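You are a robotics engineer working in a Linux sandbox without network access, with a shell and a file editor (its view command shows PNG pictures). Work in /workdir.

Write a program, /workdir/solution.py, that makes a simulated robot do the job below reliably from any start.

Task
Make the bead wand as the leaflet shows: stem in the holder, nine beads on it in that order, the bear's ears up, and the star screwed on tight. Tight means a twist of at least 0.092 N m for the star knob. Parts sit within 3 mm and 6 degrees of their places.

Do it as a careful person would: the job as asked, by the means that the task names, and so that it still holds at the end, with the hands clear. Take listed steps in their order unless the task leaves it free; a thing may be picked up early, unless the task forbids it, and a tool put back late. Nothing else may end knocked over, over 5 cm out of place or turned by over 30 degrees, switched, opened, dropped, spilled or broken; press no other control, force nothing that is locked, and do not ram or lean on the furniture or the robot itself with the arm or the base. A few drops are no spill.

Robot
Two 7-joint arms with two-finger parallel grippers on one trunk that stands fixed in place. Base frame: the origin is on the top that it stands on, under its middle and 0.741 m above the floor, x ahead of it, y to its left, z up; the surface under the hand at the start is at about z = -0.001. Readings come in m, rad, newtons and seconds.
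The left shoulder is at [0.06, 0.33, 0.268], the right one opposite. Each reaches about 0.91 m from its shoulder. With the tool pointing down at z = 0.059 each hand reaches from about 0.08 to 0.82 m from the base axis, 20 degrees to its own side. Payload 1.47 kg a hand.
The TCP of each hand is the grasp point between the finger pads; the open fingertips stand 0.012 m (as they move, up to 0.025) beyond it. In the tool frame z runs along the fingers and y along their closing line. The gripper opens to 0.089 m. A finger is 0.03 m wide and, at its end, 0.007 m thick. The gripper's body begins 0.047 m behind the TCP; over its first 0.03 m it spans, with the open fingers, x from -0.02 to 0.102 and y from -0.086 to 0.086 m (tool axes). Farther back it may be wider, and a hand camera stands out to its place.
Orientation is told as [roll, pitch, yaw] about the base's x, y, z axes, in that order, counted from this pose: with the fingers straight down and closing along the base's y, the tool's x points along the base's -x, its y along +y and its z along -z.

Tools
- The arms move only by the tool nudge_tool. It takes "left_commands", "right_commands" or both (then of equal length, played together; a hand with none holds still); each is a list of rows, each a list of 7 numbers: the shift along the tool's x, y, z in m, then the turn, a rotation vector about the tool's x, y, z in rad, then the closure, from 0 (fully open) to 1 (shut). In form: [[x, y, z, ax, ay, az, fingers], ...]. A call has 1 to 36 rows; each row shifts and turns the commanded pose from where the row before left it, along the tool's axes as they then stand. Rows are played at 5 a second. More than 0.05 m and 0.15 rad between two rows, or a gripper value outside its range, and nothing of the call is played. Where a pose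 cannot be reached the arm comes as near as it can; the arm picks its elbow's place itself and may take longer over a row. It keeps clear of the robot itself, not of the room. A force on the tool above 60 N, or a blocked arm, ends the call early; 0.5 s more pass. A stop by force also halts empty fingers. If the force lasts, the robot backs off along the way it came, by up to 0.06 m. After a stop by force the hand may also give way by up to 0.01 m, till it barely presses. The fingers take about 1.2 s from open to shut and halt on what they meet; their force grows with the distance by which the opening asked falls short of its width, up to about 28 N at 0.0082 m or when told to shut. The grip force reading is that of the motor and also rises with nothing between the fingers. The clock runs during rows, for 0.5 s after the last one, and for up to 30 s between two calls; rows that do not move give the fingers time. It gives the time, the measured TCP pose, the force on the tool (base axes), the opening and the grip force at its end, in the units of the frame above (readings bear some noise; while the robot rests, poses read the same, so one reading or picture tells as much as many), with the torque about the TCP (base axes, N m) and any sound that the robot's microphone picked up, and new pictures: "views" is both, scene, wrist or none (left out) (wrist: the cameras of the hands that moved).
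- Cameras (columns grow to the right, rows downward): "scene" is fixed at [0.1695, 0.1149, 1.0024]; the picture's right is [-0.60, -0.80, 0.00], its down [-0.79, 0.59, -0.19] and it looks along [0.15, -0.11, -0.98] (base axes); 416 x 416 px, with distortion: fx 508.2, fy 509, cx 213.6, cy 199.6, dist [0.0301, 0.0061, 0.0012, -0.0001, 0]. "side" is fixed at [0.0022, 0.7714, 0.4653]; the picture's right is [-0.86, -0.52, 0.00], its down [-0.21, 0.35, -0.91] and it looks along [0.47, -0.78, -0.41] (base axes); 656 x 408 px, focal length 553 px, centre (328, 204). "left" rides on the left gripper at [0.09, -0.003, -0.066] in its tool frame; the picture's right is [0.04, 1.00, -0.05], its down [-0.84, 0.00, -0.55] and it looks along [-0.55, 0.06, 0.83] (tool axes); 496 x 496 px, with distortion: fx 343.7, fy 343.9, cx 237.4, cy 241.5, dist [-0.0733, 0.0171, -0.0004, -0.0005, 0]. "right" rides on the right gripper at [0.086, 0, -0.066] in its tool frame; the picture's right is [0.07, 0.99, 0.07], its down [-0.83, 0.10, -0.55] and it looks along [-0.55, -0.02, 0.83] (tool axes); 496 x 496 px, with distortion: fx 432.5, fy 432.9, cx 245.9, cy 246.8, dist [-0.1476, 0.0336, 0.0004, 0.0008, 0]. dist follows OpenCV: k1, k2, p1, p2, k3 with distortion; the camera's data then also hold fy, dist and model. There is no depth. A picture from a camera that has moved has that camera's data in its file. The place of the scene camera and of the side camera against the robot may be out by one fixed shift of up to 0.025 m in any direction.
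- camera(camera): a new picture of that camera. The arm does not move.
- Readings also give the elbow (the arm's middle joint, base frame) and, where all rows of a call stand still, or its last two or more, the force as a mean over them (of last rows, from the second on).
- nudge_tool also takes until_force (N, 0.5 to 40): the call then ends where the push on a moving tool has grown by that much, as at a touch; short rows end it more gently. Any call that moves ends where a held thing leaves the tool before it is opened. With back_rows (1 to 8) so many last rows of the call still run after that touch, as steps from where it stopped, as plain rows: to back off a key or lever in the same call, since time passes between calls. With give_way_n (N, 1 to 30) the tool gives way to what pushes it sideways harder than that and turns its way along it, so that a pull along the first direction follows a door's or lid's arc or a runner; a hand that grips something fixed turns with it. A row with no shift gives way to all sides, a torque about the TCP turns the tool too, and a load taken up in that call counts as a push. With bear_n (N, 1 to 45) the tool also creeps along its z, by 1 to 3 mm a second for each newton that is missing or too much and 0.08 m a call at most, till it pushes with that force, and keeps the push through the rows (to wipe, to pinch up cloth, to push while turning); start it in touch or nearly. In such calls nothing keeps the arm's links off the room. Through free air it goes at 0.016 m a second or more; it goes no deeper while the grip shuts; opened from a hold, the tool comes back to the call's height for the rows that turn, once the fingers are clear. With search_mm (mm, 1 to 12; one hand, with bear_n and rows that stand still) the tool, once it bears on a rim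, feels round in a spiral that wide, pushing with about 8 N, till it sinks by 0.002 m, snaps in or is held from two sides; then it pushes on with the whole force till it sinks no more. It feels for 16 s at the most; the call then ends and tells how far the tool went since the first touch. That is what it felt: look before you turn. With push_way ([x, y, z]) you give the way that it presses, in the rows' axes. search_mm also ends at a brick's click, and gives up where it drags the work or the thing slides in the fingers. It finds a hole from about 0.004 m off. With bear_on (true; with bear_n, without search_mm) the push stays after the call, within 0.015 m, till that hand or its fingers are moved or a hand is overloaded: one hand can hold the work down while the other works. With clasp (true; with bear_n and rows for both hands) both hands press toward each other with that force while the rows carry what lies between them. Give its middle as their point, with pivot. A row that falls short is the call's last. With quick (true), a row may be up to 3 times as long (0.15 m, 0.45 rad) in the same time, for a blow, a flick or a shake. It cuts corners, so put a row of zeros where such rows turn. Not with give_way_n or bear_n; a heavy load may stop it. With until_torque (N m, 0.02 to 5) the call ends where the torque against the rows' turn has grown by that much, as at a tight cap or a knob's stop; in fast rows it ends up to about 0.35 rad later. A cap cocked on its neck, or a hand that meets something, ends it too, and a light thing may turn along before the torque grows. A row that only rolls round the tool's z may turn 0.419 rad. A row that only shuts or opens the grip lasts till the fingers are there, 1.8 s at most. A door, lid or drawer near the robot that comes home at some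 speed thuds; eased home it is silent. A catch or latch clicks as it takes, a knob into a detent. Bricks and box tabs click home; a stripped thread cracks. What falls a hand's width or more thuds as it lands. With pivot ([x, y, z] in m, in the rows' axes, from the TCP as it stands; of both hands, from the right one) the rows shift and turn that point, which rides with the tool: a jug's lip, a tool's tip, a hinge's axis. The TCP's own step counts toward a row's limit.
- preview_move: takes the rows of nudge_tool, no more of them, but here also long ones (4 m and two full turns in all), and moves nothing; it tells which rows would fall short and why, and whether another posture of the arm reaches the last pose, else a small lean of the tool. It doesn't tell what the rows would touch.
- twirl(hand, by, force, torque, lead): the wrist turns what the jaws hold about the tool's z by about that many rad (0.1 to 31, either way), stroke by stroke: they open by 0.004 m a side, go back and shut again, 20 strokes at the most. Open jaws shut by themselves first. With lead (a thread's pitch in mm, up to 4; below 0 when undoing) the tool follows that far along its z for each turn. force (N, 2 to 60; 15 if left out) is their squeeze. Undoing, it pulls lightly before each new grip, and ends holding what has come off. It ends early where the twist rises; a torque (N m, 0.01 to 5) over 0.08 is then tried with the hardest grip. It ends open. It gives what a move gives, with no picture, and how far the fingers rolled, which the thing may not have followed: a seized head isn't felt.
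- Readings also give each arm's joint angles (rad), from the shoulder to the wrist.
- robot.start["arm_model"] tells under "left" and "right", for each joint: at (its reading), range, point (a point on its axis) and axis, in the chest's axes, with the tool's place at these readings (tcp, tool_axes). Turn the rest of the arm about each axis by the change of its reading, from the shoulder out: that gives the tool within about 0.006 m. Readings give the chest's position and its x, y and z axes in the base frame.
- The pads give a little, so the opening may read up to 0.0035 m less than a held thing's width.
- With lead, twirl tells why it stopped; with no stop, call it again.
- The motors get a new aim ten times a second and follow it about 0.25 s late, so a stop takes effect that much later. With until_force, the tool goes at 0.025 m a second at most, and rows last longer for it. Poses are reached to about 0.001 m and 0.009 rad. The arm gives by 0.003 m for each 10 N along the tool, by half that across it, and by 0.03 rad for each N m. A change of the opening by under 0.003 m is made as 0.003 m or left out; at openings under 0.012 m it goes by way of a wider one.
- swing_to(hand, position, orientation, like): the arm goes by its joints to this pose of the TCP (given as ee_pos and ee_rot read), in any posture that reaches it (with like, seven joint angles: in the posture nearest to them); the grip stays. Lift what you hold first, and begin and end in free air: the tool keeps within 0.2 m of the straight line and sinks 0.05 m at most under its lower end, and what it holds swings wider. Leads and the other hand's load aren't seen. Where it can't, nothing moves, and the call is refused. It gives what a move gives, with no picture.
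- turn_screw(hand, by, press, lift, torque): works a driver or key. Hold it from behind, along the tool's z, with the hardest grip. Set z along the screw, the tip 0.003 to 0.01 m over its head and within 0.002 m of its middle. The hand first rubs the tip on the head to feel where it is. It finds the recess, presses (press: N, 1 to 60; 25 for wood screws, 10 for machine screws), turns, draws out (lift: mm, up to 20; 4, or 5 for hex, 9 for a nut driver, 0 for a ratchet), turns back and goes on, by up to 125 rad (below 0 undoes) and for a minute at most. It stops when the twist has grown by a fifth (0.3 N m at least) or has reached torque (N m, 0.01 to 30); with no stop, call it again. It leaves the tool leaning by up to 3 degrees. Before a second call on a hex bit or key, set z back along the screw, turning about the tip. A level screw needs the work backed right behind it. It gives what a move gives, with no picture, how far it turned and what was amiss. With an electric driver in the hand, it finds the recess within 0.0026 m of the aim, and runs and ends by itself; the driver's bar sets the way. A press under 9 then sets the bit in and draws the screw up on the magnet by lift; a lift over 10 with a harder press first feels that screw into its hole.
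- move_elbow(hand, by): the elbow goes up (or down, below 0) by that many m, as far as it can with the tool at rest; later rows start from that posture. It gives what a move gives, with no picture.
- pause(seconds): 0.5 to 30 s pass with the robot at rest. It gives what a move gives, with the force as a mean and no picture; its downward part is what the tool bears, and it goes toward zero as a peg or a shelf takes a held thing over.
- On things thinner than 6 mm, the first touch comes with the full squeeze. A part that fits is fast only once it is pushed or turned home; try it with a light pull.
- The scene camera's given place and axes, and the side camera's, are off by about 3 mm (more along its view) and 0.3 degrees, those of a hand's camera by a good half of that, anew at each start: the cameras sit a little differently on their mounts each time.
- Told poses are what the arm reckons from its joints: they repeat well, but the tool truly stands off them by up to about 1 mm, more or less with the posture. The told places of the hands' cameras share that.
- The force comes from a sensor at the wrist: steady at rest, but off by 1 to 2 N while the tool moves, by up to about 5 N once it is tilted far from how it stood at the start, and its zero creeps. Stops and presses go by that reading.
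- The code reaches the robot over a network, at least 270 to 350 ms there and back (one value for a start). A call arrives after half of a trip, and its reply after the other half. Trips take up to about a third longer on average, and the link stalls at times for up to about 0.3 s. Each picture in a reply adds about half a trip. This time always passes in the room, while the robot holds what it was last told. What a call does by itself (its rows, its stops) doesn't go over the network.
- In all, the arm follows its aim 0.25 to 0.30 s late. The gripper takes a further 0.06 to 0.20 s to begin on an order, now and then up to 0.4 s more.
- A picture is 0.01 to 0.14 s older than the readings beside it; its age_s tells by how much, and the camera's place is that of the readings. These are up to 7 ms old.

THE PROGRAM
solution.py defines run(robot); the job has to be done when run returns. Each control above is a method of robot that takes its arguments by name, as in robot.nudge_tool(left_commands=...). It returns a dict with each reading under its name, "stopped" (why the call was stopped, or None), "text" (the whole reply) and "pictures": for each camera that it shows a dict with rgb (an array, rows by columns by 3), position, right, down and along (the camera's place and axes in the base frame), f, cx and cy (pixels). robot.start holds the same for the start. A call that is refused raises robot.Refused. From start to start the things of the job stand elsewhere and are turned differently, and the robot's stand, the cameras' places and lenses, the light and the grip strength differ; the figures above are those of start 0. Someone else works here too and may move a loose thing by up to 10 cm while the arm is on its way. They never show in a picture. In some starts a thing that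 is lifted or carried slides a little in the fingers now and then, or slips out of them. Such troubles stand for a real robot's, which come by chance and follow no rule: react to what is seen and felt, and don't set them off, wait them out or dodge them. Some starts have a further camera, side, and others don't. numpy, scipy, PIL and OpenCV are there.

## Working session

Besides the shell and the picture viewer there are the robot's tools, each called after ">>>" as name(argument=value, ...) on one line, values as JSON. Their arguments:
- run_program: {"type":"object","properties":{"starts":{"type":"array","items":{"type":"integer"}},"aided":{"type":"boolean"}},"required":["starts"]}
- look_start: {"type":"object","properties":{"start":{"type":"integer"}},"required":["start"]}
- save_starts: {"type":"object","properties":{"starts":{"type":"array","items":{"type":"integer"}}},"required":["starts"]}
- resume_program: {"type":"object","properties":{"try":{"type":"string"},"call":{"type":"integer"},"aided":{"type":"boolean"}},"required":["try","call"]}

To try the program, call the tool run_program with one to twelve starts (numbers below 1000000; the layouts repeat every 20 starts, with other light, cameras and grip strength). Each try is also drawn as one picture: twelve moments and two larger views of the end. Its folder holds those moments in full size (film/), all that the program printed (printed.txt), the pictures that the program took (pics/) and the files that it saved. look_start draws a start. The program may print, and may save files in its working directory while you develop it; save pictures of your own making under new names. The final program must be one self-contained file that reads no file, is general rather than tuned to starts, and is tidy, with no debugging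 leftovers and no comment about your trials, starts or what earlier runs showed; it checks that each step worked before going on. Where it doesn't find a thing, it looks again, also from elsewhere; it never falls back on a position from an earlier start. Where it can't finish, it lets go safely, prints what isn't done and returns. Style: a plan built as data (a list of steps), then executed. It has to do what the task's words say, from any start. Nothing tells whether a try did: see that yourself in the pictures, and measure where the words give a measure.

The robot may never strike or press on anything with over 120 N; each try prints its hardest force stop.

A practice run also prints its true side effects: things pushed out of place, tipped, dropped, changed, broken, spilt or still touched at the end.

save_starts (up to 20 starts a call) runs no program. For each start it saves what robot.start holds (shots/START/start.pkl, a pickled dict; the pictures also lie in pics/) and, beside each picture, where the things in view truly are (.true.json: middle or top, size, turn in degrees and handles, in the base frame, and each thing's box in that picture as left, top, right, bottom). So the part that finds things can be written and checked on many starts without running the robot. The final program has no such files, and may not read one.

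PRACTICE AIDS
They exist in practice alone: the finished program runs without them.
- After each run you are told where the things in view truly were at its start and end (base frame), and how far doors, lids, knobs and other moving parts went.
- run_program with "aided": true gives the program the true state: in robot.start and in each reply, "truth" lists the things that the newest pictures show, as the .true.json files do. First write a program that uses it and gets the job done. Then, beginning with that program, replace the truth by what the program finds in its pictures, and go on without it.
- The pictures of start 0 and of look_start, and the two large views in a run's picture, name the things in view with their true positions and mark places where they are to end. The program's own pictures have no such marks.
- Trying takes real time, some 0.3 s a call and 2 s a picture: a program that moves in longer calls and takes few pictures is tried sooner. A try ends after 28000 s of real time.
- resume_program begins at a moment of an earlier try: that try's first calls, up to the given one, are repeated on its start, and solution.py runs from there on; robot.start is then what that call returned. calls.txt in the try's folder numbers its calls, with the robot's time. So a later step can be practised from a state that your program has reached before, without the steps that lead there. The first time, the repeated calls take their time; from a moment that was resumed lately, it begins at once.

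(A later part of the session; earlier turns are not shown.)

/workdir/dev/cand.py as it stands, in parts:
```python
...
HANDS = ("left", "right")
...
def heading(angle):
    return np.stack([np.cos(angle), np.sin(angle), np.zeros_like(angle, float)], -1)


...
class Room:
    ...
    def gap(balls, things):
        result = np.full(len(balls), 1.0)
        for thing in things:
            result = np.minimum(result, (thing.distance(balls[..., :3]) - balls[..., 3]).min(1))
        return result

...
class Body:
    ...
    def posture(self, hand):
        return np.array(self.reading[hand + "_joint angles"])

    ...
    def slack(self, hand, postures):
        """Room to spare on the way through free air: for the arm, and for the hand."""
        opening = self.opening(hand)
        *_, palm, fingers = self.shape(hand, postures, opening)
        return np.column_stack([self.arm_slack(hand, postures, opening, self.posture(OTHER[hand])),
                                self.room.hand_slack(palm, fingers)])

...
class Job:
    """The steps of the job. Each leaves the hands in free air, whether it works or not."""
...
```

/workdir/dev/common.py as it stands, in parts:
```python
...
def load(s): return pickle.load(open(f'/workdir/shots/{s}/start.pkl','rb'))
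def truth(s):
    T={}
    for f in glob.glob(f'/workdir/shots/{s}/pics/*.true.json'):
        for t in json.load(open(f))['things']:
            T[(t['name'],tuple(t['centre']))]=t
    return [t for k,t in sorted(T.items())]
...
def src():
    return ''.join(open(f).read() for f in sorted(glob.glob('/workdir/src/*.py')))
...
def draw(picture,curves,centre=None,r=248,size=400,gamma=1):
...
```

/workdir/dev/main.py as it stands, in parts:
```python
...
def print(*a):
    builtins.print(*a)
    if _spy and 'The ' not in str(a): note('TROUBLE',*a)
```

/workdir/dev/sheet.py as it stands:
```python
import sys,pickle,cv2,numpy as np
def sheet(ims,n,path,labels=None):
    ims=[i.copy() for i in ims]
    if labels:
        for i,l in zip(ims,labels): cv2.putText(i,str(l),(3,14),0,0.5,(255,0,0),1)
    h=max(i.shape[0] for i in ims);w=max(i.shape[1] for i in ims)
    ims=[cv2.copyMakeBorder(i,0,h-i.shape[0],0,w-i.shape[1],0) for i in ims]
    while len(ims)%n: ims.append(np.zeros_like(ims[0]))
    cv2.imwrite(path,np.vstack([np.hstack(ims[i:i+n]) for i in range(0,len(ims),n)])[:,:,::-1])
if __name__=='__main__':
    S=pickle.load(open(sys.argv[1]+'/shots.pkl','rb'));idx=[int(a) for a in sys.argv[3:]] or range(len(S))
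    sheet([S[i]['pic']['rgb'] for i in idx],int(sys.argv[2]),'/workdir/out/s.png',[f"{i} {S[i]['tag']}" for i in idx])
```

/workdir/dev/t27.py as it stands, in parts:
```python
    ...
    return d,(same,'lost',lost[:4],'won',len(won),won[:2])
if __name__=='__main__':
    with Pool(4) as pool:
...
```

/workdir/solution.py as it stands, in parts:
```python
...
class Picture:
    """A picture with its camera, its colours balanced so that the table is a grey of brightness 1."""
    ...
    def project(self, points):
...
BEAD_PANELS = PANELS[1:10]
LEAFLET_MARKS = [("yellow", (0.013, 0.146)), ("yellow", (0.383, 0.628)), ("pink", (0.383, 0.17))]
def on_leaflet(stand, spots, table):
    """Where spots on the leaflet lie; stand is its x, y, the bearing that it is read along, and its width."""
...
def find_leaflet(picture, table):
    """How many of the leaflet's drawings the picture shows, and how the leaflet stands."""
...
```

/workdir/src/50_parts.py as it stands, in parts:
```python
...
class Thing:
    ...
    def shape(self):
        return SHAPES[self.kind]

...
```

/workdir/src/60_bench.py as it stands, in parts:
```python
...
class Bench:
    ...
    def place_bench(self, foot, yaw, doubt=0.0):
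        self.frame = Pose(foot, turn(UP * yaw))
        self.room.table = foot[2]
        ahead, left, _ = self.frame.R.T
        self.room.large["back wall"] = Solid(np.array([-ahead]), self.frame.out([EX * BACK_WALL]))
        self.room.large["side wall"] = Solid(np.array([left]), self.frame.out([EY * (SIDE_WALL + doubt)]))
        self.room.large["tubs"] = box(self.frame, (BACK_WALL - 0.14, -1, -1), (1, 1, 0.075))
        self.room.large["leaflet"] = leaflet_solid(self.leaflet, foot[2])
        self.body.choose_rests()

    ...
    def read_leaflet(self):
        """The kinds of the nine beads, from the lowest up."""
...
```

>>> run_program(starts=[210,230,199,200,201,202,203,204,205,206])

```text
start 210: the program ran to its end; ended at 905 s after 450 calls; force stops 0; side effects: none; picture: runs/050_start210/film.png
truly, at the start (base frame, m): wand stem middle [0.435, 0.193, 0.017], turned 148.0 degrees; white ring bead middle [0.35, -0.092, 0.004], turned -1.0 degrees; purple round bead middle [0.366, -0.165, 0.007], turned 6.0 degrees; yellow cube bead middle [0.28, 0.228, 0.007], turned 170.0 degrees; pink round bead middle [0.273, -0.263, 0.007], turned 119.0 degrees; bear head bead middle [0.466, 0.143, 0.009], turned -46.0 degrees; green round bead middle [0.237, -0.072, 0.007], turned -93.0 degrees; blue cube bead middle [0.439, 0.011, 0.007], turned -62.0 degrees; pink round bead middle [0.337, 0.169, 0.007], turned -65.0 degrees; white ring bead middle [0.337, -0.318, 0.004], turned 139.0 degrees; star knob middle [0.404, -0.014, 0.005], turned 24.0 degrees; red cube bead middle [0.344, 0.219, 0.007], turned -74.0 degrees; orange round bead middle [0.262, -0.171, 0.007], turned -62.0 degrees; wand leaflet middle [0.603, 0.013,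 0.124], turned -94.0 degrees
truly, at the end (base frame, m): wand stem middle [0.34, 0.03, 0.12], turned 86.0 degrees; white ring bead middle [0.339, 0.03, 0.086], turned -14.0 degrees; purple round bead middle [0.34, 0.03, 0.1], turned 48.0 degrees; yellow cube bead middle [0.34, 0.03, 0.116], turned -137.0 degrees; pink round bead middle [0.34, 0.029, 0.204], turned 98.0 degrees; bear head bead middle [0.339, 0.029, 0.152], turned -31.0 degrees; green round bead middle [0.339, 0.029, 0.171], turned -118.0 degrees; blue cube bead middle [0.34, 0.029, 0.187], turned -23.0 degrees; pink round bead middle [0.339, 0.029, 0.132], turned -86.0 degrees; white ring bead middle [0.34, 0.03, 0.217], turned 69.0 degrees; star knob middle [0.34, 0.03, 0.246], turned 107.0 degrees; red cube bead middle [0.344, 0.219, 0.007], turned -74.0 degrees; orange round bead middle [0.262, -0.171, 0.007], turned -62.0 degrees
thread bead 7: the blue part is no longer where it was
The star is tightened with 0.142 N m.
The bead wand is finished.

start 230: the program ran to its end; ended at 839 s after 436 calls; force stops 0; side effects: none; picture: runs/050_start230/film.png
truly, at the start (base frame, m): wand stem middle [0.435, 0.193, 0.017], turned 148.0 degrees; white ring bead middle [0.35, -0.092, 0.004], turned -1.0 degrees; purple round bead middle [0.366, -0.165, 0.007], turned 6.0 degrees; yellow cube bead middle [0.28, 0.228, 0.007], turned 170.0 degrees; pink round bead middle [0.273, -0.263, 0.007], turned 119.0 degrees; bear head bead middle [0.466, 0.143, 0.009], turned -46.0 degrees; green round bead middle [0.237, -0.072, 0.007], turned -93.0 degrees; blue cube bead middle [0.439, 0.011, 0.007], turned -62.0 degrees; pink round bead middle [0.337, 0.169, 0.007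], turned -65.0 degrees; white ring bead middle [0.337, -0.318, 0.004], turned 139.0 degrees; star knob middle [0.404, -0.015, 0.005], turned 24.0 degrees; orange round bead middle [0.262, -0.171, 0.007], turned -62.0 degrees; red cube bead middle [0.344, 0.219, 0.007], turned -74.0 degrees; wand leaflet middle [0.603, 0.013, 0.124], turned -94.0 degrees; yellow lidded tub middle [0.617, -0.455, 0.03], turned -56.0 degrees
truly, at the end (base frame, m): wand stem middle [0.34, 0.03, 0.12], turned 85.0 degrees; white ring bead middle [0.34, 0.03, 0.086], turned -31.0 degrees; purple round bead middle [0.34, 0.03, 0.1], turned -21.0 degrees; yellow cube bead middle [0.34, 0.03, 0.116], turned 110.0 degrees; pink round bead middle [0.34, 0.03, 0.204], turned 92.0 degrees; bear head bead middle [0.34, 0.03, 0.152], turned -100.0 degrees; green round bead middle [0.34, 0.03, 0.171], turned -93.0 degrees; blue cube bead middle [0.34, 0.03, 0.187], turned -95.0 degrees; pink round bead middle [0.34, 0.03, 0.132], turned -92.0 degrees; white ring bead middle [0.34, 0.03, 0.217], turned 92.0 degrees; star knob middle [0.34, 0.03, 0.246], turned 143.0 degrees; red cube bead middle [0.344, 0.219, 0.007], turned -74.0 degrees; orange round bead middle [0.262, -0.171, 0.007], turned -62.0 degrees
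The star is tightened with 0.143 N m.
The bead wand is finished.

start 199: the program ran to its end; ended at 864 s after 433 calls; force stops 0; side effects: none; picture: runs/050_start199/film.png
truly, at the start (base frame, m): wand stem middle [0.443, 0.199, 0.018], turned -1.0 degrees; white ring bead middle [0.219, -0.175, 0.005], turned -118.0 degrees; purple round bead middle [0.386, 0.0, 0.007], turned 169.0 degrees; yellow cube bead middle [0.346, -0.201, 0.007], turned 158.0 degrees; pink round bead middle [0.429, -0.129, 0.007], turned -39.0 degrees; bear head bead middle [0.228, 0.087, 0.01], turned 82.0 degrees; green round bead middle [0.302, 0.304, 0.007], turned -163.0 degrees; blue cube bead middle [0.363, 0.068, 0.007], turned 157.0 degrees; pink round bead middle [0.274, -0.084, 0.007], turned -172.0 degrees; white ring bead middle [0.307, 0.028, 0.005], turned 111.0 degrees; star knob middle [0.363, -0.072, 0.006], turned 59.0 degrees; red cube bead middle [0.342, 0.23, 0.007], turned -52.0 degrees; orange round bead middle [0.283, -0.159, 0.007], turned -53.0 degrees; wand leaflet middle [0.619, 0.026, 0.123], turned -91.0 degrees; white lidded tub middle [0.687, 0.431, 0.028], turned -87.0 degrees
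truly, at the end (base frame, m): wand stem middle [0.355, 0.03, 0.116], turned 88.0 degrees; white ring bead middle [0.355, 0.03, 0.21], turned -125.0 degrees; purple round bead middle [0.355, 0.03, 0.097], turned 168.0 degrees; yellow cube bead middle [0.354, 0.03, 0.112], turned 128.0 degrees; pink round bead middle [0.355, 0.03, 0.196], turned 17.0 degrees; bear head bead middle [0.355, 0.03, 0.147], turned 99.0 degrees; green round bead middle [0.355, 0.03, 0.165], turned -147.0 degrees; blue cube bead middle [0.354, 0.03, 0.181], turned 148.0 degrees; pink round bead middle [0.355, 0.03, 0.128], turned 164.0 degrees; white ring bead middle [0.354, 0.03, 0.084], turned 89.0 degrees; star knob middle [0.355, 0.03, 0.237], turned -86.0 degrees; red cube bead middle [0.342, 0.23, 0.007], turned -52.0 degrees; orange round bead middle [0.283, -0.159, 0.007], turned -53.0 degrees
The star is tightened with 0.143 N m.
The bead wand is finished.

start 200: the program ran to its end; ended at 44 s after 5 calls; force stops 0; side effects: none; picture: runs/050_start200/film.png
truly, at the start (base frame, m): wand stem middle [0.48, 0.205, 0.016], turned -5.0 degrees; white ring bead middle [0.322, 0.332, 0.004], turned 7.0 degrees; purple round bead middle [0.332, 0.049, 0.006], turned -154.0 degrees; yellow cube bead middle [0.195, -0.117, 0.006], turned 55.0 degrees; pink round bead middle [0.349, 0.225, 0.006], turned 83.0 degrees; bear head bead middle [0.247, -0.003, 0.009], turned -62.0 degrees; green round bead middle [0.383, 0.135, 0.006], turned 154.0 degrees; blue cube bead middle [0.353, -0.028, 0.006], turned -56.0 degrees; pink round bead middle [0.48, -0.261, 0.006], turned 77.0 degrees; white ring bead middle [0.328, 0.15, 0.004], turned -42.0 degrees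; star knob middle [0.43, -0.038, 0.005], turned 38.0 degrees; red cube bead middle [0.402, 0.246, 0.006], turned -98.0 degrees; orange round bead middle [0.258, -0.142, 0.006], turned -139.0 degrees; wand leaflet middle [0.629, 0.007, 0.134], turned -99.0 degrees; white lidded tub middle [0.741, 0.398, 0.031], turned -104.0 degrees; pink lidded tub middle [0.753, 0.491, 0.031], turned -118.0 degrees
truly, at the end (base frame, m): wand stem middle [0.48, 0.205, 0.016], turned -5.0 degrees; white ring bead middle [0.322, 0.332, 0.004], turned 7.0 degrees; purple round bead middle [0.332, 0.049, 0.006], turned -154.0 degrees; yellow cube bead middle [0.195, -0.117, 0.006], turned 55.0 degrees; pink round bead middle [0.349, 0.225, 0.006], turned 83.0 degrees; green round bead middle [0.383, 0.135, 0.006], turned 154.0 degrees; blue cube bead middle [0.353, -0.028, 0.006], turned -56.0 degrees; pink round bead middle [0.48, -0.261, 0.006], turned 77.0 degrees; white ring bead middle [0.328, 0.15, 0.004], turned -42.0 degrees; star knob middle [0.43, -0.038, 0.005], turned 38.0 degrees; red cube bead middle [0.402, 0.246, 0.006], turned -98.0 degrees; orange round bead middle [0.258, -0.142, 0.006], turned -139.0 degrees
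read the leaflet: no free way for the right arm to its resting place
read the leaflet: no free way for the right arm to its resting place
Not done: read the leaflet; find the holder; look over the bench; make room round the holder; put the stem in the holder; thread bead 1; thread bead 2; thread bead 3; thread bead 4; thread bead 5; thread bead 6; thread bead 7; thread bead 8; thread bead 9; start the star on its thread; screw the star tight; take the hands away

start 201: the program ran to its end; ended at 889 s after 475 calls; force stops 0; side effects: none; picture: runs/050_start201/film.png
truly, at the start (base frame, m): wand stem middle [0.39, -0.011, 0.007], turned 3.0 degrees; white ring bead middle [0.423, -0.224, -0.005], turned 52.0 degrees; purple round bead middle [0.116, -0.567, -0.002], turned 116.0 degrees; yellow cube bead middle [0.273, -0.233, -0.002], turned -10.0 degrees; pink round bead middle [0.265, -0.27, -0.002], turned 116.0 degrees; bear head bead middle [0.387, -0.159, 0.0], turned -53.0 degrees; green round bead middle [0.377, -0.479, -0.002], turned 47.0 degrees; blue cube bead middle [0.283, -0.041, -0.002], turned -65.0 degrees; pink round bead middle [0.288, 0.066, -0.002], turned -116.0 degrees; white ring bead middle [0.188, -0.181, -0.005], turned -174.0 degrees; star knob middle [0.26, -0.47, -0.004], turned 21.0 degrees; wand leaflet middle [0.575, -0.176, 0.129], turned -88.0 degrees; red cube bead middle [0.301, 0.004, -0.002], turned -109.0 degrees; orange round bead middle [0.249, -0.397, -0.002], turned -158.0 degrees; white lidded tub middle [0.615, 0.238, 0.022], turned -82.0 degrees; yellow lidded tub middle [0.637, -0.633, 0.022], turned -52.0 degrees
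truly, at the end (base frame, m): wand stem middle [0.311, -0.187, 0.1], turned -90.0 degrees; white ring bead middle [0.311, -0.186, 0.07], turned 94.0 degrees; purple round bead middle [0.312, -0.187, 0.082], turned -131.0 degrees; yellow cube bead middle [0.311, -0.187, 0.097], turned 21.0 degrees; pink round bead middle [0.311, -0.186, 0.112], turned 95.0 degrees; bear head bead middle [0.311, -0.187, 0.129], turned -31.0 degrees; green round bead middle [0.311, -0.186, 0.147], turned 109.0 degrees; blue cube bead middle [0.311, -0.187, 0.161], turned -48.0 degrees; pink round bead middle [0.311, -0.187, 0.176], turned 109.0 degrees; white ring bead middle [0.311, -0.187, 0.189], turned -157.0 degrees; star knob middle [0.311, -0.186, 0.215], turned 139.0 degrees; orange round bead middle [0.249, -0.397, -0.002], turned -158.0 degrees
The star is tightened with 0.130 N m.
The bead wand is finished.

start 202: the program ran to its end; ended at 875 s after 441 calls; force stops 0; side effects: none; picture: runs/050_start202/film.png
truly, at the start (base frame, m): wand stem middle [0.351, 0.206, 0.011], turned 17.0 degrees; white ring bead middle [0.102, 0.243, -0.002], turned -10.0 degrees; purple round bead middle [0.381, -0.094, 0.001], turned 127.0 degrees; yellow cube bead middle [0.299, 0.134, 0.001], turned -156.0 degrees; pink round bead middle [0.402, 0.011, 0.001], turned -20.0 degrees; bear head bead middle [0.416, -0.105, 0.003], turned 44.0 degrees; green round bead middle [0.347, -0.041, 0.001], turned 121.0 degrees; blue cube bead middle [0.173, 0.198, 0.001], turned -3.0 degrees; pink round bead middle [0.246, 0.089, 0.001], turned 119.0 degrees; white ring bead middle [0.297, -0.296, -0.002], turned 103.0 degrees; star knob middle [0.532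, -0.225, -0.001], turned 105.0 degrees; wand leaflet middle [0.567, 0.083, 0.126], turned -76.0 degrees; red cube bead middle [0.26, 0.201, 0.001], turned -77.0 degrees; orange round bead middle [0.297, -0.2, 0.001], turned -137.0 degrees
truly, at the end (base frame, m): wand stem middle [0.312, 0.018, 0.104], turned 104.0 degrees; white ring bead middle [0.312, 0.018, 0.073], turned 15.0 degrees; purple round bead middle [0.312, 0.018, 0.086], turned 130.0 degrees; yellow cube bead middle [0.312, 0.018, 0.1], turned 157.0 degrees; pink round bead middle [0.312, 0.018, 0.115], turned 0.0 degrees; bear head bead middle [0.311, 0.018, 0.133], turned 66.0 degrees; green round bead middle [0.311, 0.018, 0.15], turned 124.0 degrees; blue cube bead middle [0.311, 0.017, 0.165], turned -2.0 degrees; pink round bead middle [0.312, 0.018, 0.18], turned 138.0 degrees; white ring bead middle [0.312, 0.018, 0.193], turned 54.0 degrees; star knob middle [0.312, 0.018, 0.219], turned 46.0 degrees; red cube bead middle [0.26, 0.201, 0.001], turned -77.0 degrees; orange round bead middle [0.297, -0.2, 0.001], turned -137.0 degrees
The star is tightened with 0.140 N m.
The bead wand is finished.

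start 203: the program ran to its end; ended at 922 s after 445 calls; force stops 0; side effects: none; picture: runs/050_start203/film.png
truly, at the start (base frame, m): wand stem middle [0.392, 0.171, 0.012], turned 3.0 degrees; white ring bead middle [0.259, 0.012, -0.002], turned -144.0 degrees; purple round bead middle [0.297, -0.112, 0.001], turned 134.0 degrees; yellow cube bead middle [0.29, -0.275, 0.001], turned 9.0 degrees; pink round bead middle [0.247, 0.084, 0.001], turned 6.0 degrees; bear head bead middle [0.379, 0.338, 0.004], turned -79.0 degrees; green round bead middle [0.37, 0.006, 0.001], turned -143.0 degrees; blue cube bead middle [0.209, 0.342, 0.001], turned 37.0 degrees; pink round bead middle [0.428, 0.037, 0.001], turned -151.0 degrees; white ring bead middle [0.309, -0.352, -0.002], turned -73.0 degrees; star knob middle [0.354, -0.318, -0.001], turned -95.0 degrees; red cube bead middle [0.296, 0.192, 0.001], turned -89.0 degrees; wand leaflet middle [0.568, 0.026, 0.119], turned -89.0 degrees; orange round bead middle [0.257, -0.2, 0.001], turned -104.0 degrees; white lidded tub middle [0.617, 0.421, 0.022], turned -78.0 degrees; pink lidded tub middle [0.602, 0.507, 0.022], turned -78.0 degrees
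truly, at the end (base frame, m): wand stem middle [0.314, -0.001, 0.116], turned -88.0 degrees; white ring bead middle [0.314, -0.002, 0.081], turned -155.0 degrees; purple round bead middle [0.314, -0.001, 0.095], turned 99.0 degrees; yellow cube bead middle [0.315, -0.002, 0.112], turned 22.0 degrees; pink round bead middle [0.314, -0.001, 0.129], turned 8.0 degrees; bear head bead middle [0.314, -0.002, 0.148], turned -106.0 degrees; green round bead middle [0.314, -0.002, 0.168], turned -171.0 degrees; blue cube bead middle [0.314, -0.001, 0.185], turned 66.0 degrees; pink round bead middle [0.314, -0.001, 0.201], turned -156.0 degrees; white ring bead middle [0.314, -0.002, 0.215], turned 43.0 degrees; star knob middle [0.314, -0.001, 0.245], turned 7.0 degrees; orange round bead middle [0.257, -0.2, 0.001], turned -104.0 degrees; red cube bead middle [0.296, 0.192, 0.001], turned -89.0 degrees
The star is tightened with 0.146 N m.
The bead wand is finished.

start 204: the program ran to its end; ended at 911 s after 466 calls; force stops 0; side effects: none; picture: runs/050_start204/film.png
truly, at the start (base frame, m): wand stem middle [0.376, 0.181, 0.012], turned 14.0 degrees; white ring bead middle [0.213, 0.032, -0.002], turned -131.0 degrees; purple round bead middle [0.324, -0.094, 0.001], turned 95.0 degrees; yellow cube bead middle [0.27, 0.228, 0.001], turned 22.0 degrees; pink round bead middle [0.39, 0.022, 0.001], turned 66.0 degrees; bear head bead middle [0.173, -0.07, 0.004], turned -92.0 degrees; green round bead middle [0.266, -0.017, 0.001], turned -162.0 degrees; blue cube bead middle [0.409, -0.205, 0.001], turned -120.0 degrees; pink round bead middle [0.308, 0.217, 0.001], turned 24.0 degrees; white ring bead middle [0.368, -0.085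, -0.002], turned -12.0 degrees; star knob middle [0.414, -0.276, 0.0], turned -75.0 degrees; wand leaflet middle [0.59, 0.058, 0.125], turned -78.0 degrees; red cube bead middle [0.275, 0.181, 0.001], turned -34.0 degrees; orange round bead middle [0.312, -0.216, 0.001], turned -128.0 degrees; white lidded tub middle [0.551, 0.465, 0.024], turned -93.0 degrees; pink lidded tub middle [0.535, 0.548, 0.024], turned -80.0 degrees
truly, at the end (base frame, m): wand stem middle [0.329, 0.0, 0.119], turned -76.0 degrees; white ring bead middle [0.33, -0.001, 0.222], turned 172.0 degrees; purple round bead middle [0.33, -0.001, 0.099], turned 121.0 degrees; yellow cube bead middle [0.329, -0.001, 0.116], turned -43.0 degrees; pink round bead middle [0.33, 0.0, 0.133], turned 40.0 degrees; bear head bead middle [0.33, 0.0, 0.153], turned -133.0 degrees; green round bead middle [0.33, -0.001, 0.173], turned -159.0 degrees; blue cube bead middle [0.33, -0.001, 0.19], turned -90.0 degrees; pink round bead middle [0.33, -0.001, 0.208], turned -42.0 degrees; white ring bead middle [0.33, 0.0, 0.084], turned 17.0 degrees; star knob middle [0.329, 0.0, 0.252], turned -164.0 degrees; orange round bead middle [0.312, -0.216, 0.001], turned -128.0 degrees; red cube bead middle [0.275, 0.181, 0.001], turned -34.0 degrees
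thread bead 9: stopped (right hand): the held thing left the tool; the commanded pose is now the measured one
The star is tightened with 0.147 N m.
The bead wand is finished.

start 205: the program ran to its end; ended at 874 s after 454 calls; force stops 0; side effects: none; picture: runs/050_start205/film.png
truly, at the start (base frame, m): wand stem middle [0.395, 0.19, 0.01], turned 1.0 degrees; white ring bead middle [0.237, -0.076, -0.002], turned -81.0 degrees; purple round bead middle [0.246, 0.065, 0.0], turned -63.0 degrees; yellow cube bead middle [0.055, -0.132, 0.0], turned 102.0 degrees; pink round bead middle [0.432, 0.079, 0.0], turned 150.0 degrees; bear head bead middle [0.44, 0.178, 0.003], turned -77.0 degrees; green round bead middle [0.278, 0.193, 0.0], turned -89.0 degrees; blue cube bead middle [0.157, -0.012, 0.0], turned -118.0 degrees; pink round bead middle [0.398, -0.283, 0.0], turned 35.0 degrees; white ring bead middle [0.215, -0.356, -0.002], turned -81.0 degrees; star knob middle [0.357, -0.17, -0.001], turned -153.0 degrees; wand leaflet middle [0.55, 0.026, 0.116], turned -94.0 degrees; red cube bead middle [0.311, 0.224, 0.0], turned -135.0 degrees; orange round bead middle [0.216, -0.171, 0.0], turned -139.0 degrees; white lidded tub middle [0.643, 0.415, 0.022], turned -92.0 degrees
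truly, at the end (base frame, m): wand stem middle [0.3, 0.024, 0.105], turned 86.0 degrees; white ring bead middle [0.299, 0.025, 0.074], turned -109.0 degrees; purple round bead middle [0.3, 0.024, 0.086], turned -61.0 degrees; yellow cube bead middle [0.3, 0.025, 0.101], turned 112.0 degrees; pink round bead middle [0.3, 0.025, 0.117], turned 148.0 degrees; bear head bead middle [0.299, 0.024, 0.134], turned -147.0 degrees; green round bead middle [0.3, 0.025, 0.152], turned -90.0 degrees; blue cube bead middle [0.299, 0.024, 0.167], turned -91.0 degrees; pink round bead middle [0.299, 0.024, 0.182], turned 81.0 degrees; white ring bead middle [0.299, 0.024, 0.195], turned -124.0 degrees; star knob middle [0.3, 0.024, 0.222], turned -76.0 degrees; red cube bead middle [0.311, 0.224, 0.0], turned -135.0 degrees; orange round bead middle [0.216, -0.171, 0.0], turned -139.0 degrees
thread bead 5: the brown part is no longer where it was
The star is tightened with 0.140 N m.
The bead wand is finished.

start 206: the program ran to its end; ended at 905 s after 472 calls; force stops 0; side effects: none; picture: runs/050_start206/film.png
truly, at the start (base frame, m): wand stem middle [0.452, 0.09, 0.009], turned -8.0 degrees; white ring bead middle [0.497, 0.198, -0.003], turned -148.0 degrees; purple round bead middle [0.304, -0.13, -0.001], turned 71.0 degrees; yellow cube bead middle [0.263, -0.017, -0.001], turned 167.0 degrees; pink round bead middle [0.428, -0.217, -0.001], turned 67.0 degrees; bear head bead middle [0.457, -0.08, 0.002], turned 52.0 degrees; green round bead middle [0.292, 0.198, -0.001], turned 15.0 degrees; blue cube bead middle [0.176, -0.308, -0.001], turned 105.0 degrees; pink round bead middle [0.282, 0.046, -0.001], turned -12.0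 degrees; white ring bead middle [0.369, 0.002, -0.003], turned -92.0 degrees; star knob middle [0.377, -0.14, -0.002], turned 87.0 degrees; red cube bead middle [0.36, 0.143, -0.001], turned -102.0 degrees; orange round bead middle [0.229, -0.254, -0.001], turned -80.0 degrees; wand leaflet middle [0.604, -0.124, 0.126], turned -98.0 degrees
truly, at the end (base frame, m): wand stem middle [0.344, -0.068, 0.104], turned -99.0 degrees; white ring bead middle [0.344, -0.068, 0.194], turned 165.0 degrees; purple round bead middle [0.344, -0.067, 0.086], turned 62.0 degrees; yellow cube bead middle [0.344, -0.068, 0.101], turned 176.0 degrees; pink round bead middle [0.344, -0.068, 0.182], turned 97.0 degrees; bear head bead middle [0.344, -0.067, 0.134], turned 63.0 degrees; green round bead middle [0.344, -0.068, 0.151], turned -59.0 degrees; blue cube bead middle [0.344, -0.067, 0.166], turned 105.0 degrees; pink round bead middle [0.344, -0.068, 0.116], turned -82.0 degrees; white ring bead middle [0.344, -0.068, 0.073], turned -127.0 degrees; star knob middle [0.344, -0.068, 0.221], turned -109.0 degrees; orange round bead middle [0.229, -0.254, -0.001], turned -80.0 degrees
The star is tightened with 0.141 N m.
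The bead wand is finished.
```

>>> save_starts(starts=[200])

```text
shots/200: start.pkl, pics/000_scene.true.json, pics/000_right.true.json, pics/000_left.true.json, pics/000_side.true.json
```

```bash
cd /workdir; cmp solution.py dev/final_v6.py && echo same; cat runs/050_start200/calls.txt; cat src/20_arm.py
```

```text
same
1 25.5 s swing_to
2 35.5 s swing_to
3 38.3 s swing_to
4 41.5 s swing_to
5 43.5 s swing_to
# ------------------------------------------------------------------------------------------------
# The robot's body
# ------------------------------------------------------------------------------------------------

FULL_OPENING = 0.089
FINGER_HALF_WIDTH = 0.016
FINGER_CORNER = 0.0035


def fingertip(opening):
    """How far the fingertips stand beyond the TCP; they swing on links as the jaws open."""
    return -0.0297 + np.sqrt(0.055 ** 2 - (opening / 2 - 0.009) ** 2)


def chain(start, end, radius, count):
    """Balls (x, y, z, radius) in a row."""
    return np.column_stack([np.linspace(start, end, count), np.broadcast_to(radius, count)])


def hand_balls(opening):
    """The gripper with its camera, without the fingers' blades, as balls in tool axes."""
    half, tip = opening / 2, fingertip(opening)
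    balls = [chain((0.045, 0, -0.116), (0.078, 0, -0.092), 0.010, 3),
             chain((0.094, 0, -0.080), (0.094, 0, -0.080), 0.023, 1),
             chain((-0.043, 0, -0.092), (-0.043, 0, -0.110), 0.024, 2),
             chain((0, 0, -0.165), (0, 0.045, -0.165), (0.042, 0.013), 2),
             chain((0, -0.016, -0.130), (0, 0.016, -0.130), 0.039, 2),
             chain((0, -0.022, -0.100), (0, 0.022, -0.100), 0.035, 3),
             chain((0, -0.028, -0.069), (0, 0.028, -0.069), 0.029, 3)]
    for side in (-1, 1):
        knuckle = (0, side * (0.046 + 0.7 * half), -0.046 - 0.5 * half)
        balls.append(chain(knuckle, (0, side * (half + 0.011), tip - 0.046), 0.015, 3))
    return np.vstack(balls)


def finger_balls(opening):
    """The fingers' blades as small balls in tool axes."""
    half, tip = opening / 2, fingertip(opening)
    edge = FINGER_HALF_WIDTH - FINGER_CORNER
    balls = []
    for side in (-1, 1):
        y = side * (half + FINGER_CORNER)
        balls.append(chain((-edge, y, tip - FINGER_CORNER), (edge, y, tip - FINGER_CORNER), FINGER_CORNER, 5))
        for back in (0.012, 0.022, 0.033):
            balls.append(chain((-edge, y, tip - back), (edge, y, tip - back), 0.004, 2))
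            balls.append(chain((-0.003, side * (half + 0.006), tip - back),
                               (0.003, side * (half + 0.006), tip - back), 0.006, 2))
    return np.vstack(balls)


class Arm:
    """Kinematics and rough shape of one arm; every method takes many postures at once."""

    def __init__(self, model, chest):
        self.home = np.array(model["at"])
        self.limits = np.array(model["range"])
        self.points = chest.out(model["point"])
        self.axes = unit(model["axis"]) @ chest.R.T
        self.tool = chest @ Pose(np.array(model["tcp"]), turn(turn_vector(np.array(model["tool_axes"]).T)))
        self.cross = np.array([np.cross(np.eye(3), axis) for axis in self.axes])
        self.shoulder = self.points[0]
        shoulder, _, top, elbow, wrist, _, flange = self.points
        side2, side4, side6 = self.axes[[1, 3, 5]] * np.sign(self.axes[0, 2])  # the arms mirror each other
        upper = unit(top - shoulder)
        fore = self.axes[4] * np.sign(self.axes[4] @ (wrist - elbow))
        back = -self.tool.R[:, 2]
        self.links = [
            chain(shoulder, shoulder + 0.06 * side2, 0.062, 2),
            np.vstack([chain(shoulder + 0.09 * side2, shoulder + 0.09 * side2 + 0.15 * upper, 0.052, 4),
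                       chain(shoulder + 0.05 * side2 + 0.16 * upper, shoulder + 0.17 * upper, 0.054, 2)]),
            np.vstack([chain(shoulder + 0.23 * upper, elbow, 0.056, 3),
                       chain(elbow + 0.015 * side4, elbow - 0.05 * side4, 0.052, 2)]),
            np.vstack([chain(elbow - 0.09 * side4, wrist - 0.21 * fore - 0.085 * side4, 0.048, 4),
                       chain(wrist - 0.205 * fore - 0.04 * side4, wrist - 0.20 * fore, 0.05, 2)]),
            np.vstack([chain(wrist - 0.15 * fore, wrist - 0.05 * fore - 0.035 * side6, 0.045, 3),
                       chain(wrist - 0.05 * side6, wrist, 0.044, 2)]),
            np.vstack([chain(wrist + 0.05 * side6, flange + 0.14 * back + 0.005 * side6, 0.045, 3),
                       chain(flange + 0.09 * back, flange + 0.045 * back, 0.043, 2)])]

    def frames(self, q):
        """Turn and shift of each link from where it is at home."""
        change = np.atleast_2d(q) - self.home
        spin, shift = np.broadcast_to(np.eye(3), (len(change), 3, 3)), np.zeros((len(change), 3))
        result = []
        for angle, cross, point in zip(change.T, self.cross, self.points):
            own = (np.eye(3) + np.sin(angle)[:, None, None] * cross
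                   + (1 - np.cos(angle))[:, None, None] * (cross @ cross))
            anchor = spin @ point + shift
            spin = spin @ own
            shift = anchor - spin @ point
            result.append((spin, shift))
        return result

    def tool_at(self, frames):
        spin, shift = frames[-1]
        return spin @ self.tool.p + shift, spin @ self.tool.R

    def pose(self, q):
        place, axes = self.tool_at(self.frames(q))
        return Pose(place[0], axes[0])

    def solve(self, places, axes, seeds, rounds=40):
        """Postures near the seeds that put the tool at these poses, and which of them do."""
        q = np.array(seeds, float)
        places, axes = np.broadcast_to(places, (len(q), 3)), np.broadcast_to(axes, (len(q), 3, 3))
        busy = np.arange(len(q))
        for _ in range(rounds):
            frames = self.frames(q[busy])
            place, has = self.tool_at(frames)
            miss = np.hstack([places[busy] - place, 0.3 * turn_vector(axes[busy] @ has.transpose(0, 2, 1))])
            columns = []
            for (spin, shift), axis, point in zip(frames, self.axes, self.points):
                columns.append(np.hstack([np.cross(spin @ axis, place - spin @ point - shift), 0.3 * spin @ axis]))
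            off = norm(miss) > 1e-4
            busy, miss, jacobian = busy[off], miss[off], np.stack(columns, 1)[off]
            if not len(busy):
                break
            normal = jacobian.transpose(0, 2, 1) @ jacobian + 2e-4 * np.eye(6)
            step = (jacobian @ np.linalg.solve(normal, miss[..., None]))[..., 0]
            step *= np.minimum(1, 0.5 / np.abs(step).max(1, keepdims=True))
            q[busy] = np.clip(q[busy] + step, self.limits[:, 0] + 0.08, self.limits[:, 1] - 0.08)
        return q, ~np.isin(np.arange(len(q)), busy)

    def shape(self, q, *in_tool):
        """Balls of the six links, then those given in tool axes: one array (posture, ball, 4) for each."""
        frames = self.frames(q)
        place, axes = self.tool_at(frames)
        placed = []
        for balls, (spin, shift) in zip([*self.links, *in_tool], frames[:6] + [(axes, place)] * len(in_tool)):
            centres = balls[:, :3] @ spin.transpose(0, 2, 1) + shift[:, None]
            placed.append(np.dstack([centres, np.broadcast_to(balls[:, 3], centres.shape[:2])]))
        return placed
```

View /workdir/runs/050_start200/film.png

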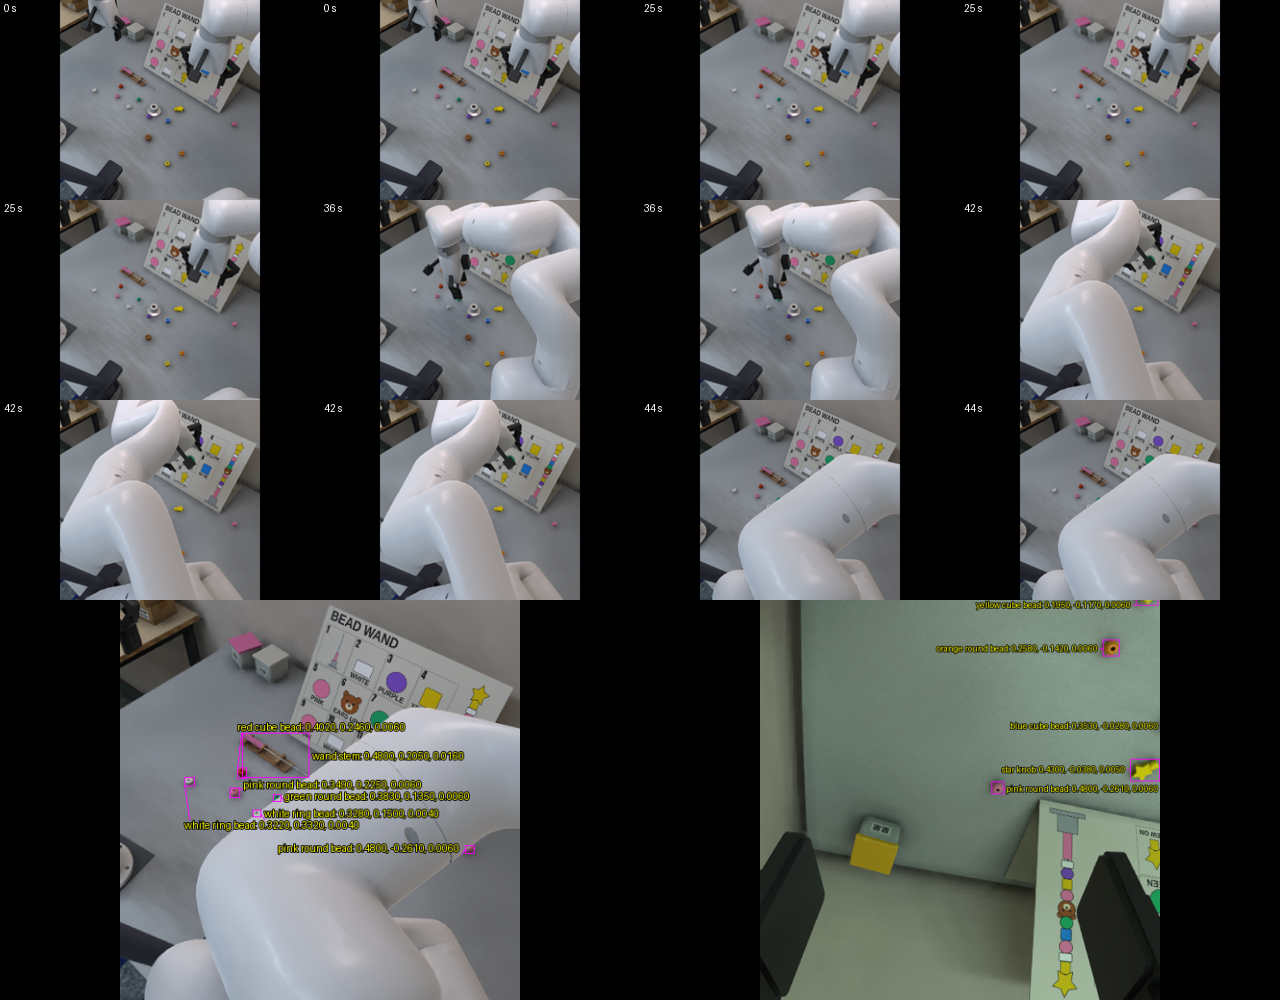

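```bash
cd /workdir/dev; cat > t28.py <<'E'
import sys;sys.path.insert(0,'/workdir')
from solution import *
from common import load,sheet,draw
S=load(200);ims=[]
for k,data in S['pictures'].items():
    p=Picture(data);m,st=find_leaflet(p,-0.005);print(k,m,st)
    spots=np.vstack([BEAD_PANELS,[s for _,s in LEAFLET_MARKS]])
    ims.append(draw(p,[[q] for q in p.project(on_leaflet(st,spots,-0.005))] if st is not None else [],r=max(p.size)/2,size=500))
print(S['right_joint angles'],S['right_ee_pos'],S['left_joint angles'],S['left_ee_pos'])
sheet(ims,2,'/workdir/out/s.png',list(S['pictures']))
E
python t28.py
```

```text
scene 7 [ 0.5595  0.0427 -0.1835  0.4417]
right 0 None
left 0 None
side 0 None
[1.035, -0.421, -0.384, 2.192, -0.157, 1.346, -2.424] [0.3685, -0.1333, 0.3065] [0.951, -0.468, -0.737, 2.285, -0.326, 1.232, -2.759] [0.4341, 0.2945, 0.2559]
```

View /workdir/out/s.png

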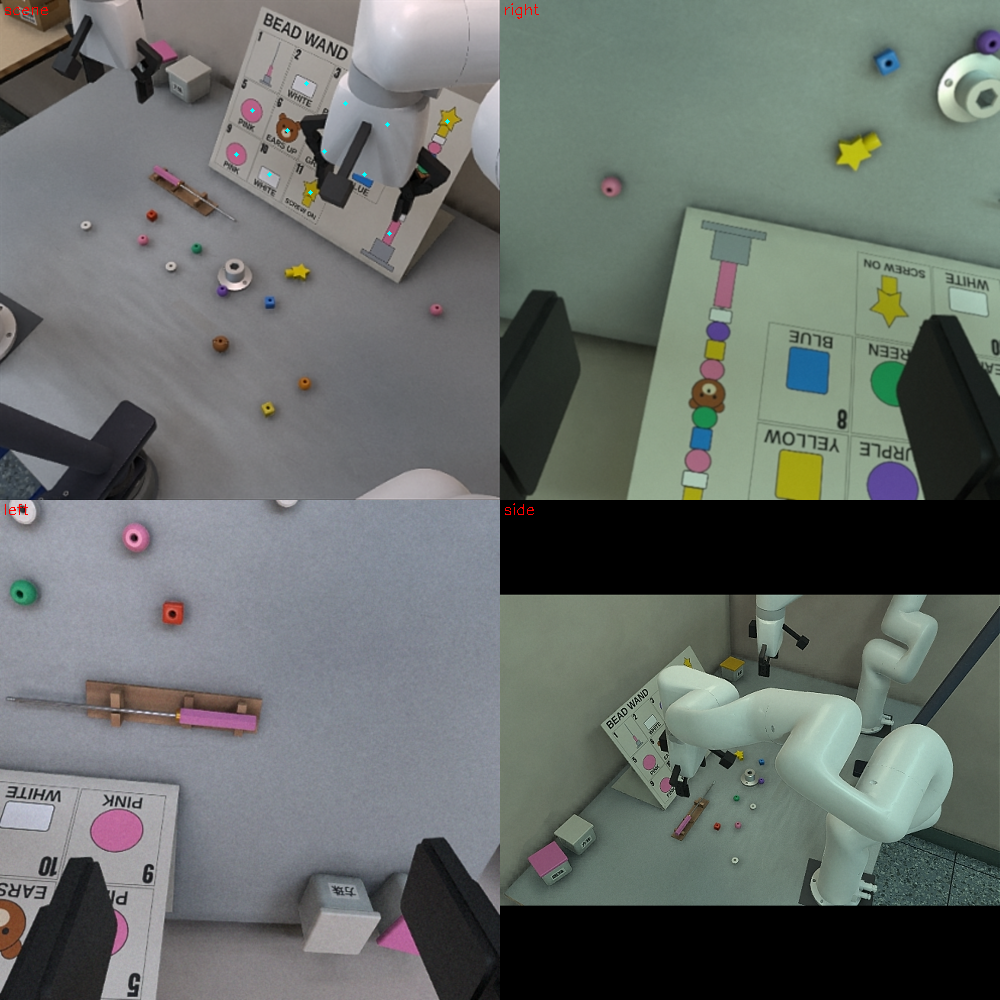

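```bash
cd /workdir/dev; cat > t29.py <<'E'
import sys,time
from common import load,src
exec(src())
class Reached(Exception): pass
class Fake:
    class Refused(Exception): pass
    def __init__(s,S,verbose=False): s.start=S;s.n=0;s.v=verbose
    def swing_to(s,hand,position,orientation,like):
        s.n+=1
        if s.v: print('  swing',hand,np.round(position,3),np.round(like,2))
        return {hand+'_ee_pos':position,hand+'_ee_rot':orientation,hand+'_joint angles':like,'stopped':None}
    def camera(s,camera): raise Reached(camera)
if __name__=='__main__':
    S=load(200);job=Job(Fake(S,True));b=job.body
    q0=b.posture('right')
    for i in range(2):
        try: job.read_leaflet()
        except (Trouble,Reached) as e: print(repr(e))
        print({h:q.round(2) for h,q in b.rest.items()})
    W=b.room.large['side wall']
    print('links to wall at start',[round(float(b.room.gap(x,[W])[0]),3) for x in b.shape('right',q0,0.089)])
    print('links to wall at rest',[round(float(b.room.gap(x,[W])[0]),3) for x in b.shape('right',b.rest['right'],0.089)])
    print(b.slack('right',[b.posture('right'),b.rest['right']]))
E
python t29.py
```

```text
Trouble('no free way for the right arm to its resting place')
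{'left': array([ 0.71, -0.95, -0.3 ,  2.18, -0.25,  1.88, -2.69]), 'right': array([-0.74, -0.96,  0.31,  2.18,  0.26,  1.89,  2.67])}
Trouble('no free way for the right arm to its resting place')
{'left': array([ 0.69, -0.95, -0.29,  2.18, -0.25,  1.88, -2.7 ]), 'right': array([-0.69, -0.95,  0.29,  2.18,  0.25,  1.88,  2.7 ])}
links to wall at start [0.026, -0.032, -0.074, -0.096, 0.118, 0.264, 0.246, 0.281]
links to wall at rest [0.026, 0.101, 0.105, 0.069, 0.051, 0.081, 0.033, 0.068]
[[-0.1207  0.2094]
 [ 0.0136  0.0182]]
```

```bash
cd /workdir/dev; cat > t30.py <<'E'
from t29 import *
import glob,os
from common import truth
from multiprocessing import Pool
def one(s):
    S=load(s);f=Fake(S);job=Job(f);b=job.body;q0={h:b.posture(h) for h in HANDS};res=[];t=time.process_time()
    for i in range(2):
        try: job.read_leaflet()
        except Trouble as e: res.append(str(e)[:30])
        except Reached as e: res.append(str(e));break
    t=time.process_time()-t
    gap=lambda: {k:round(float(min(b.room.gap(np.hstack(b.shape(h,q0[h],0.089)),[W])[0] for h in HANDS)),3) for k,W in b.room.large.items()}
    g=gap() if b.room.large else {}
    L=[x for x in truth(s) if 'leaflet' in x['name']]
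    tg=None
    if L:
        yaw=np.radians(L[0][[k for k in L[0] if 'turn' in k or 'yaw' in k][0]]+90);c=np.array(L[0]['centre'])
        left=heading(yaw+np.pi/2)
        B=np.hstack(b.shape('right',q0['right'],0.089))[0]
        tg=round(float(((B[:,:3]-c)@left-B[:,3]).min()),3)
    return s,res,f.n,round(t),g.get('side wall'),g.get('leaflet'),tg
if __name__=='__main__':
    L=sorted(int(os.path.basename(d)) for d in glob.glob('/workdir/shots/*'))
    with Pool(os.cpu_count()) as pool: R=pool.map(one,L,1)
    print(len(R),os.cpu_count())
    R.sort(key=lambda r:r[4] if r[4] is not None else -1)
    for r in R:
        if len(r[1])>1 or r[4] is None or r[4]<0.0 or r[5]<0.01: print(r)
    print(sorted(r[6] for r in R if r[6])[:20])
E
OMP_NUM_THREADS=1 timeout 570 python t30.py
```

```text
141 2
(1076, ['left'], 1, 1, None, None, -0.385)
(1017, ['no free way for the right arm ', 'no free way for the right arm '], 0, 21, -0.141, 0.058, -0.671)
(200, ['no free way for the right arm ', 'no free way for the right arm '], 0, 23, -0.096, 0.246, -0.607)
(1091, ['left'], 1, 1, -0.092, 0.195, -0.632)
(1071, ['left'], 4, 6, -0.087, 0.187, -0.649)
(16, ['left'], 4, 6, -0.084, 0.106, -0.613)
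(1016, ['left'], 4, 6, -0.077, 0.142, -0.605)
(3, ['left'], 4, 6, -0.073, 0.134, -0.619)
(36, ['left'], 4, 6, -0.068, 0.146, -0.611)
(1051, ['left'], 4, 6, -0.068, 0.189, -0.628)
(11, ['left'], 1, 2, -0.061, 0.237, -0.612)
(1030, ['left'], 4, 6, -0.061, 0.189, -0.596)
(1096, ['left'], 4, 6, -0.06, 0.123, -0.6)
(1085, ['right'], 2, 1, -0.059, 0.132, -0.59)
(1053, ['left'], 4, 6, -0.057, 0.176, -0.596)
(1056, ['left'], 4, 6, -0.057, 0.162, -0.598)
(1063, ['left'], 3, 5, -0.057, 0.145, -0.593)
(1041, ['left'], 2, 1, -0.056, 0.116, -0.613)
(1011, ['left'], 1, 2, -0.055, 0.201, -0.602)
(29, ['left'], 1, 2, -0.054, 0.187, -0.598)
(1073, ['left'], 4, 6, -0.054, 0.175, -0.598)
(1020, ['left'], 4, 6, -0.053, 0.239, -0.589)
(1001, ['left'], 2, 2, -0.051, 0.126, -0.612)
(1089, ['left'], 1, 2, -0.05, 0.191, -0.607)
(1090, ['left'], 4, 6, -0.05, 0.185, -0.604)
(1034, ['left'], 4, 5, -0.043, 0.148, -0.575)
(1099, ['left'], 4, 5, -0.043, 0.17, -0.564)
(13, ['left'], 4, 8, -0.042, 0.157, -0.574)
(1013, ['left'], 4, 6, -0.041, 0.144, -0.598)
(1093, ['left'], 3, 5, -0.04, 0.185, -0.597)
(33, ['left'], 3, 5, -0.037, 0.156, -0.591)
(1069, ['left'], 1, 2, -0.036, 0.099, -0.578)
(9, ['left'], 1, 1, -0.035, 0.149, -0.594)
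(1060, ['left'], 4, 9, -0.035, 0.149, -0.58)
(1029, ['left'], 1, 2, -0.034, 0.172, -0.59)
(1033, ['left'], 4, 6, -0.03, 0.149, -0.585)
(5, ['right'], 2, 2, -0.027, 0.138, -0.575)
(1050, ['left'], 3, 5, -0.027, 0.183, -0.585)
(1083, ['left'], 4, 4, -0.025, 0.174, -0.552)
(1014, ['left'], 3, 5, -0.024, 0.1, -0.562)
(1018, ['right'], 2, 2, -0.024, 0.07, -0.576)
(1031, ['left'], 5, 7, -0.024, 0.152, -0.589)
(1078, ['left'], 4, 3, -0.024, 0.063, -0.566)
(18, ['left'], 4, 4, -0.023, 0.014, -0.566)
(1009, ['left'], 1, 2, -0.018, 0.098, -0.572)
(30, ['left'], 4, 4, -0.017, 0.272, -0.567)
(1007, ['left'], 3, 3, -0.017, 0.246, -0.567)
(1045, ['left'], 4, 4, -0.017, 0.149, -0.578)
(1070, ['right'], 2, 2, -0.017, 0.173, -0.571)
(19, ['left'], 4, 4, -0.014, 0.254, -0.549)
(1038, ['left'], 4, 4, -0.013, 0.073, -0.557)
(1010, ['left'], 4, 5, -0.011, 0.191, -0.575)
(1059, ['left'], 4, 5, -0.01, 0.276, -0.54)
(1026, ['left'], 4, 4, -0.008, 0.082, -0.548)
(1047, ['left'], 4, 4, -0.008, 0.187, -0.553)
(31, ['left'], 1, 1, -0.007, 0.165, -0.563)
(1049, ['left'], 1, 2, -0.006, 0.111, -0.555)
(23, ['right'], 2, 2, -0.003, 0.148, -0.553)
(1044, ['left'], 3, 2, -0.003, 0.104, -0.538)
(1057, ['left'], 2, 1, -0.002, 0.09, -0.554)
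(1005, ['right'], 2, 2, -0.001, 0.154, -0.552)
(1039, ['left'], 3, 3, -0.001, 0.302, -0.561)
[-0.671, -0.649, -0.632, -0.628, -0.619, -0.613, -0.613, -0.612, -0.612, -0.611, -0.607, -0.607, -0.605, -0.604, -0.602, -0.6, -0.598, -0.598, -0.598, -0.598]
```

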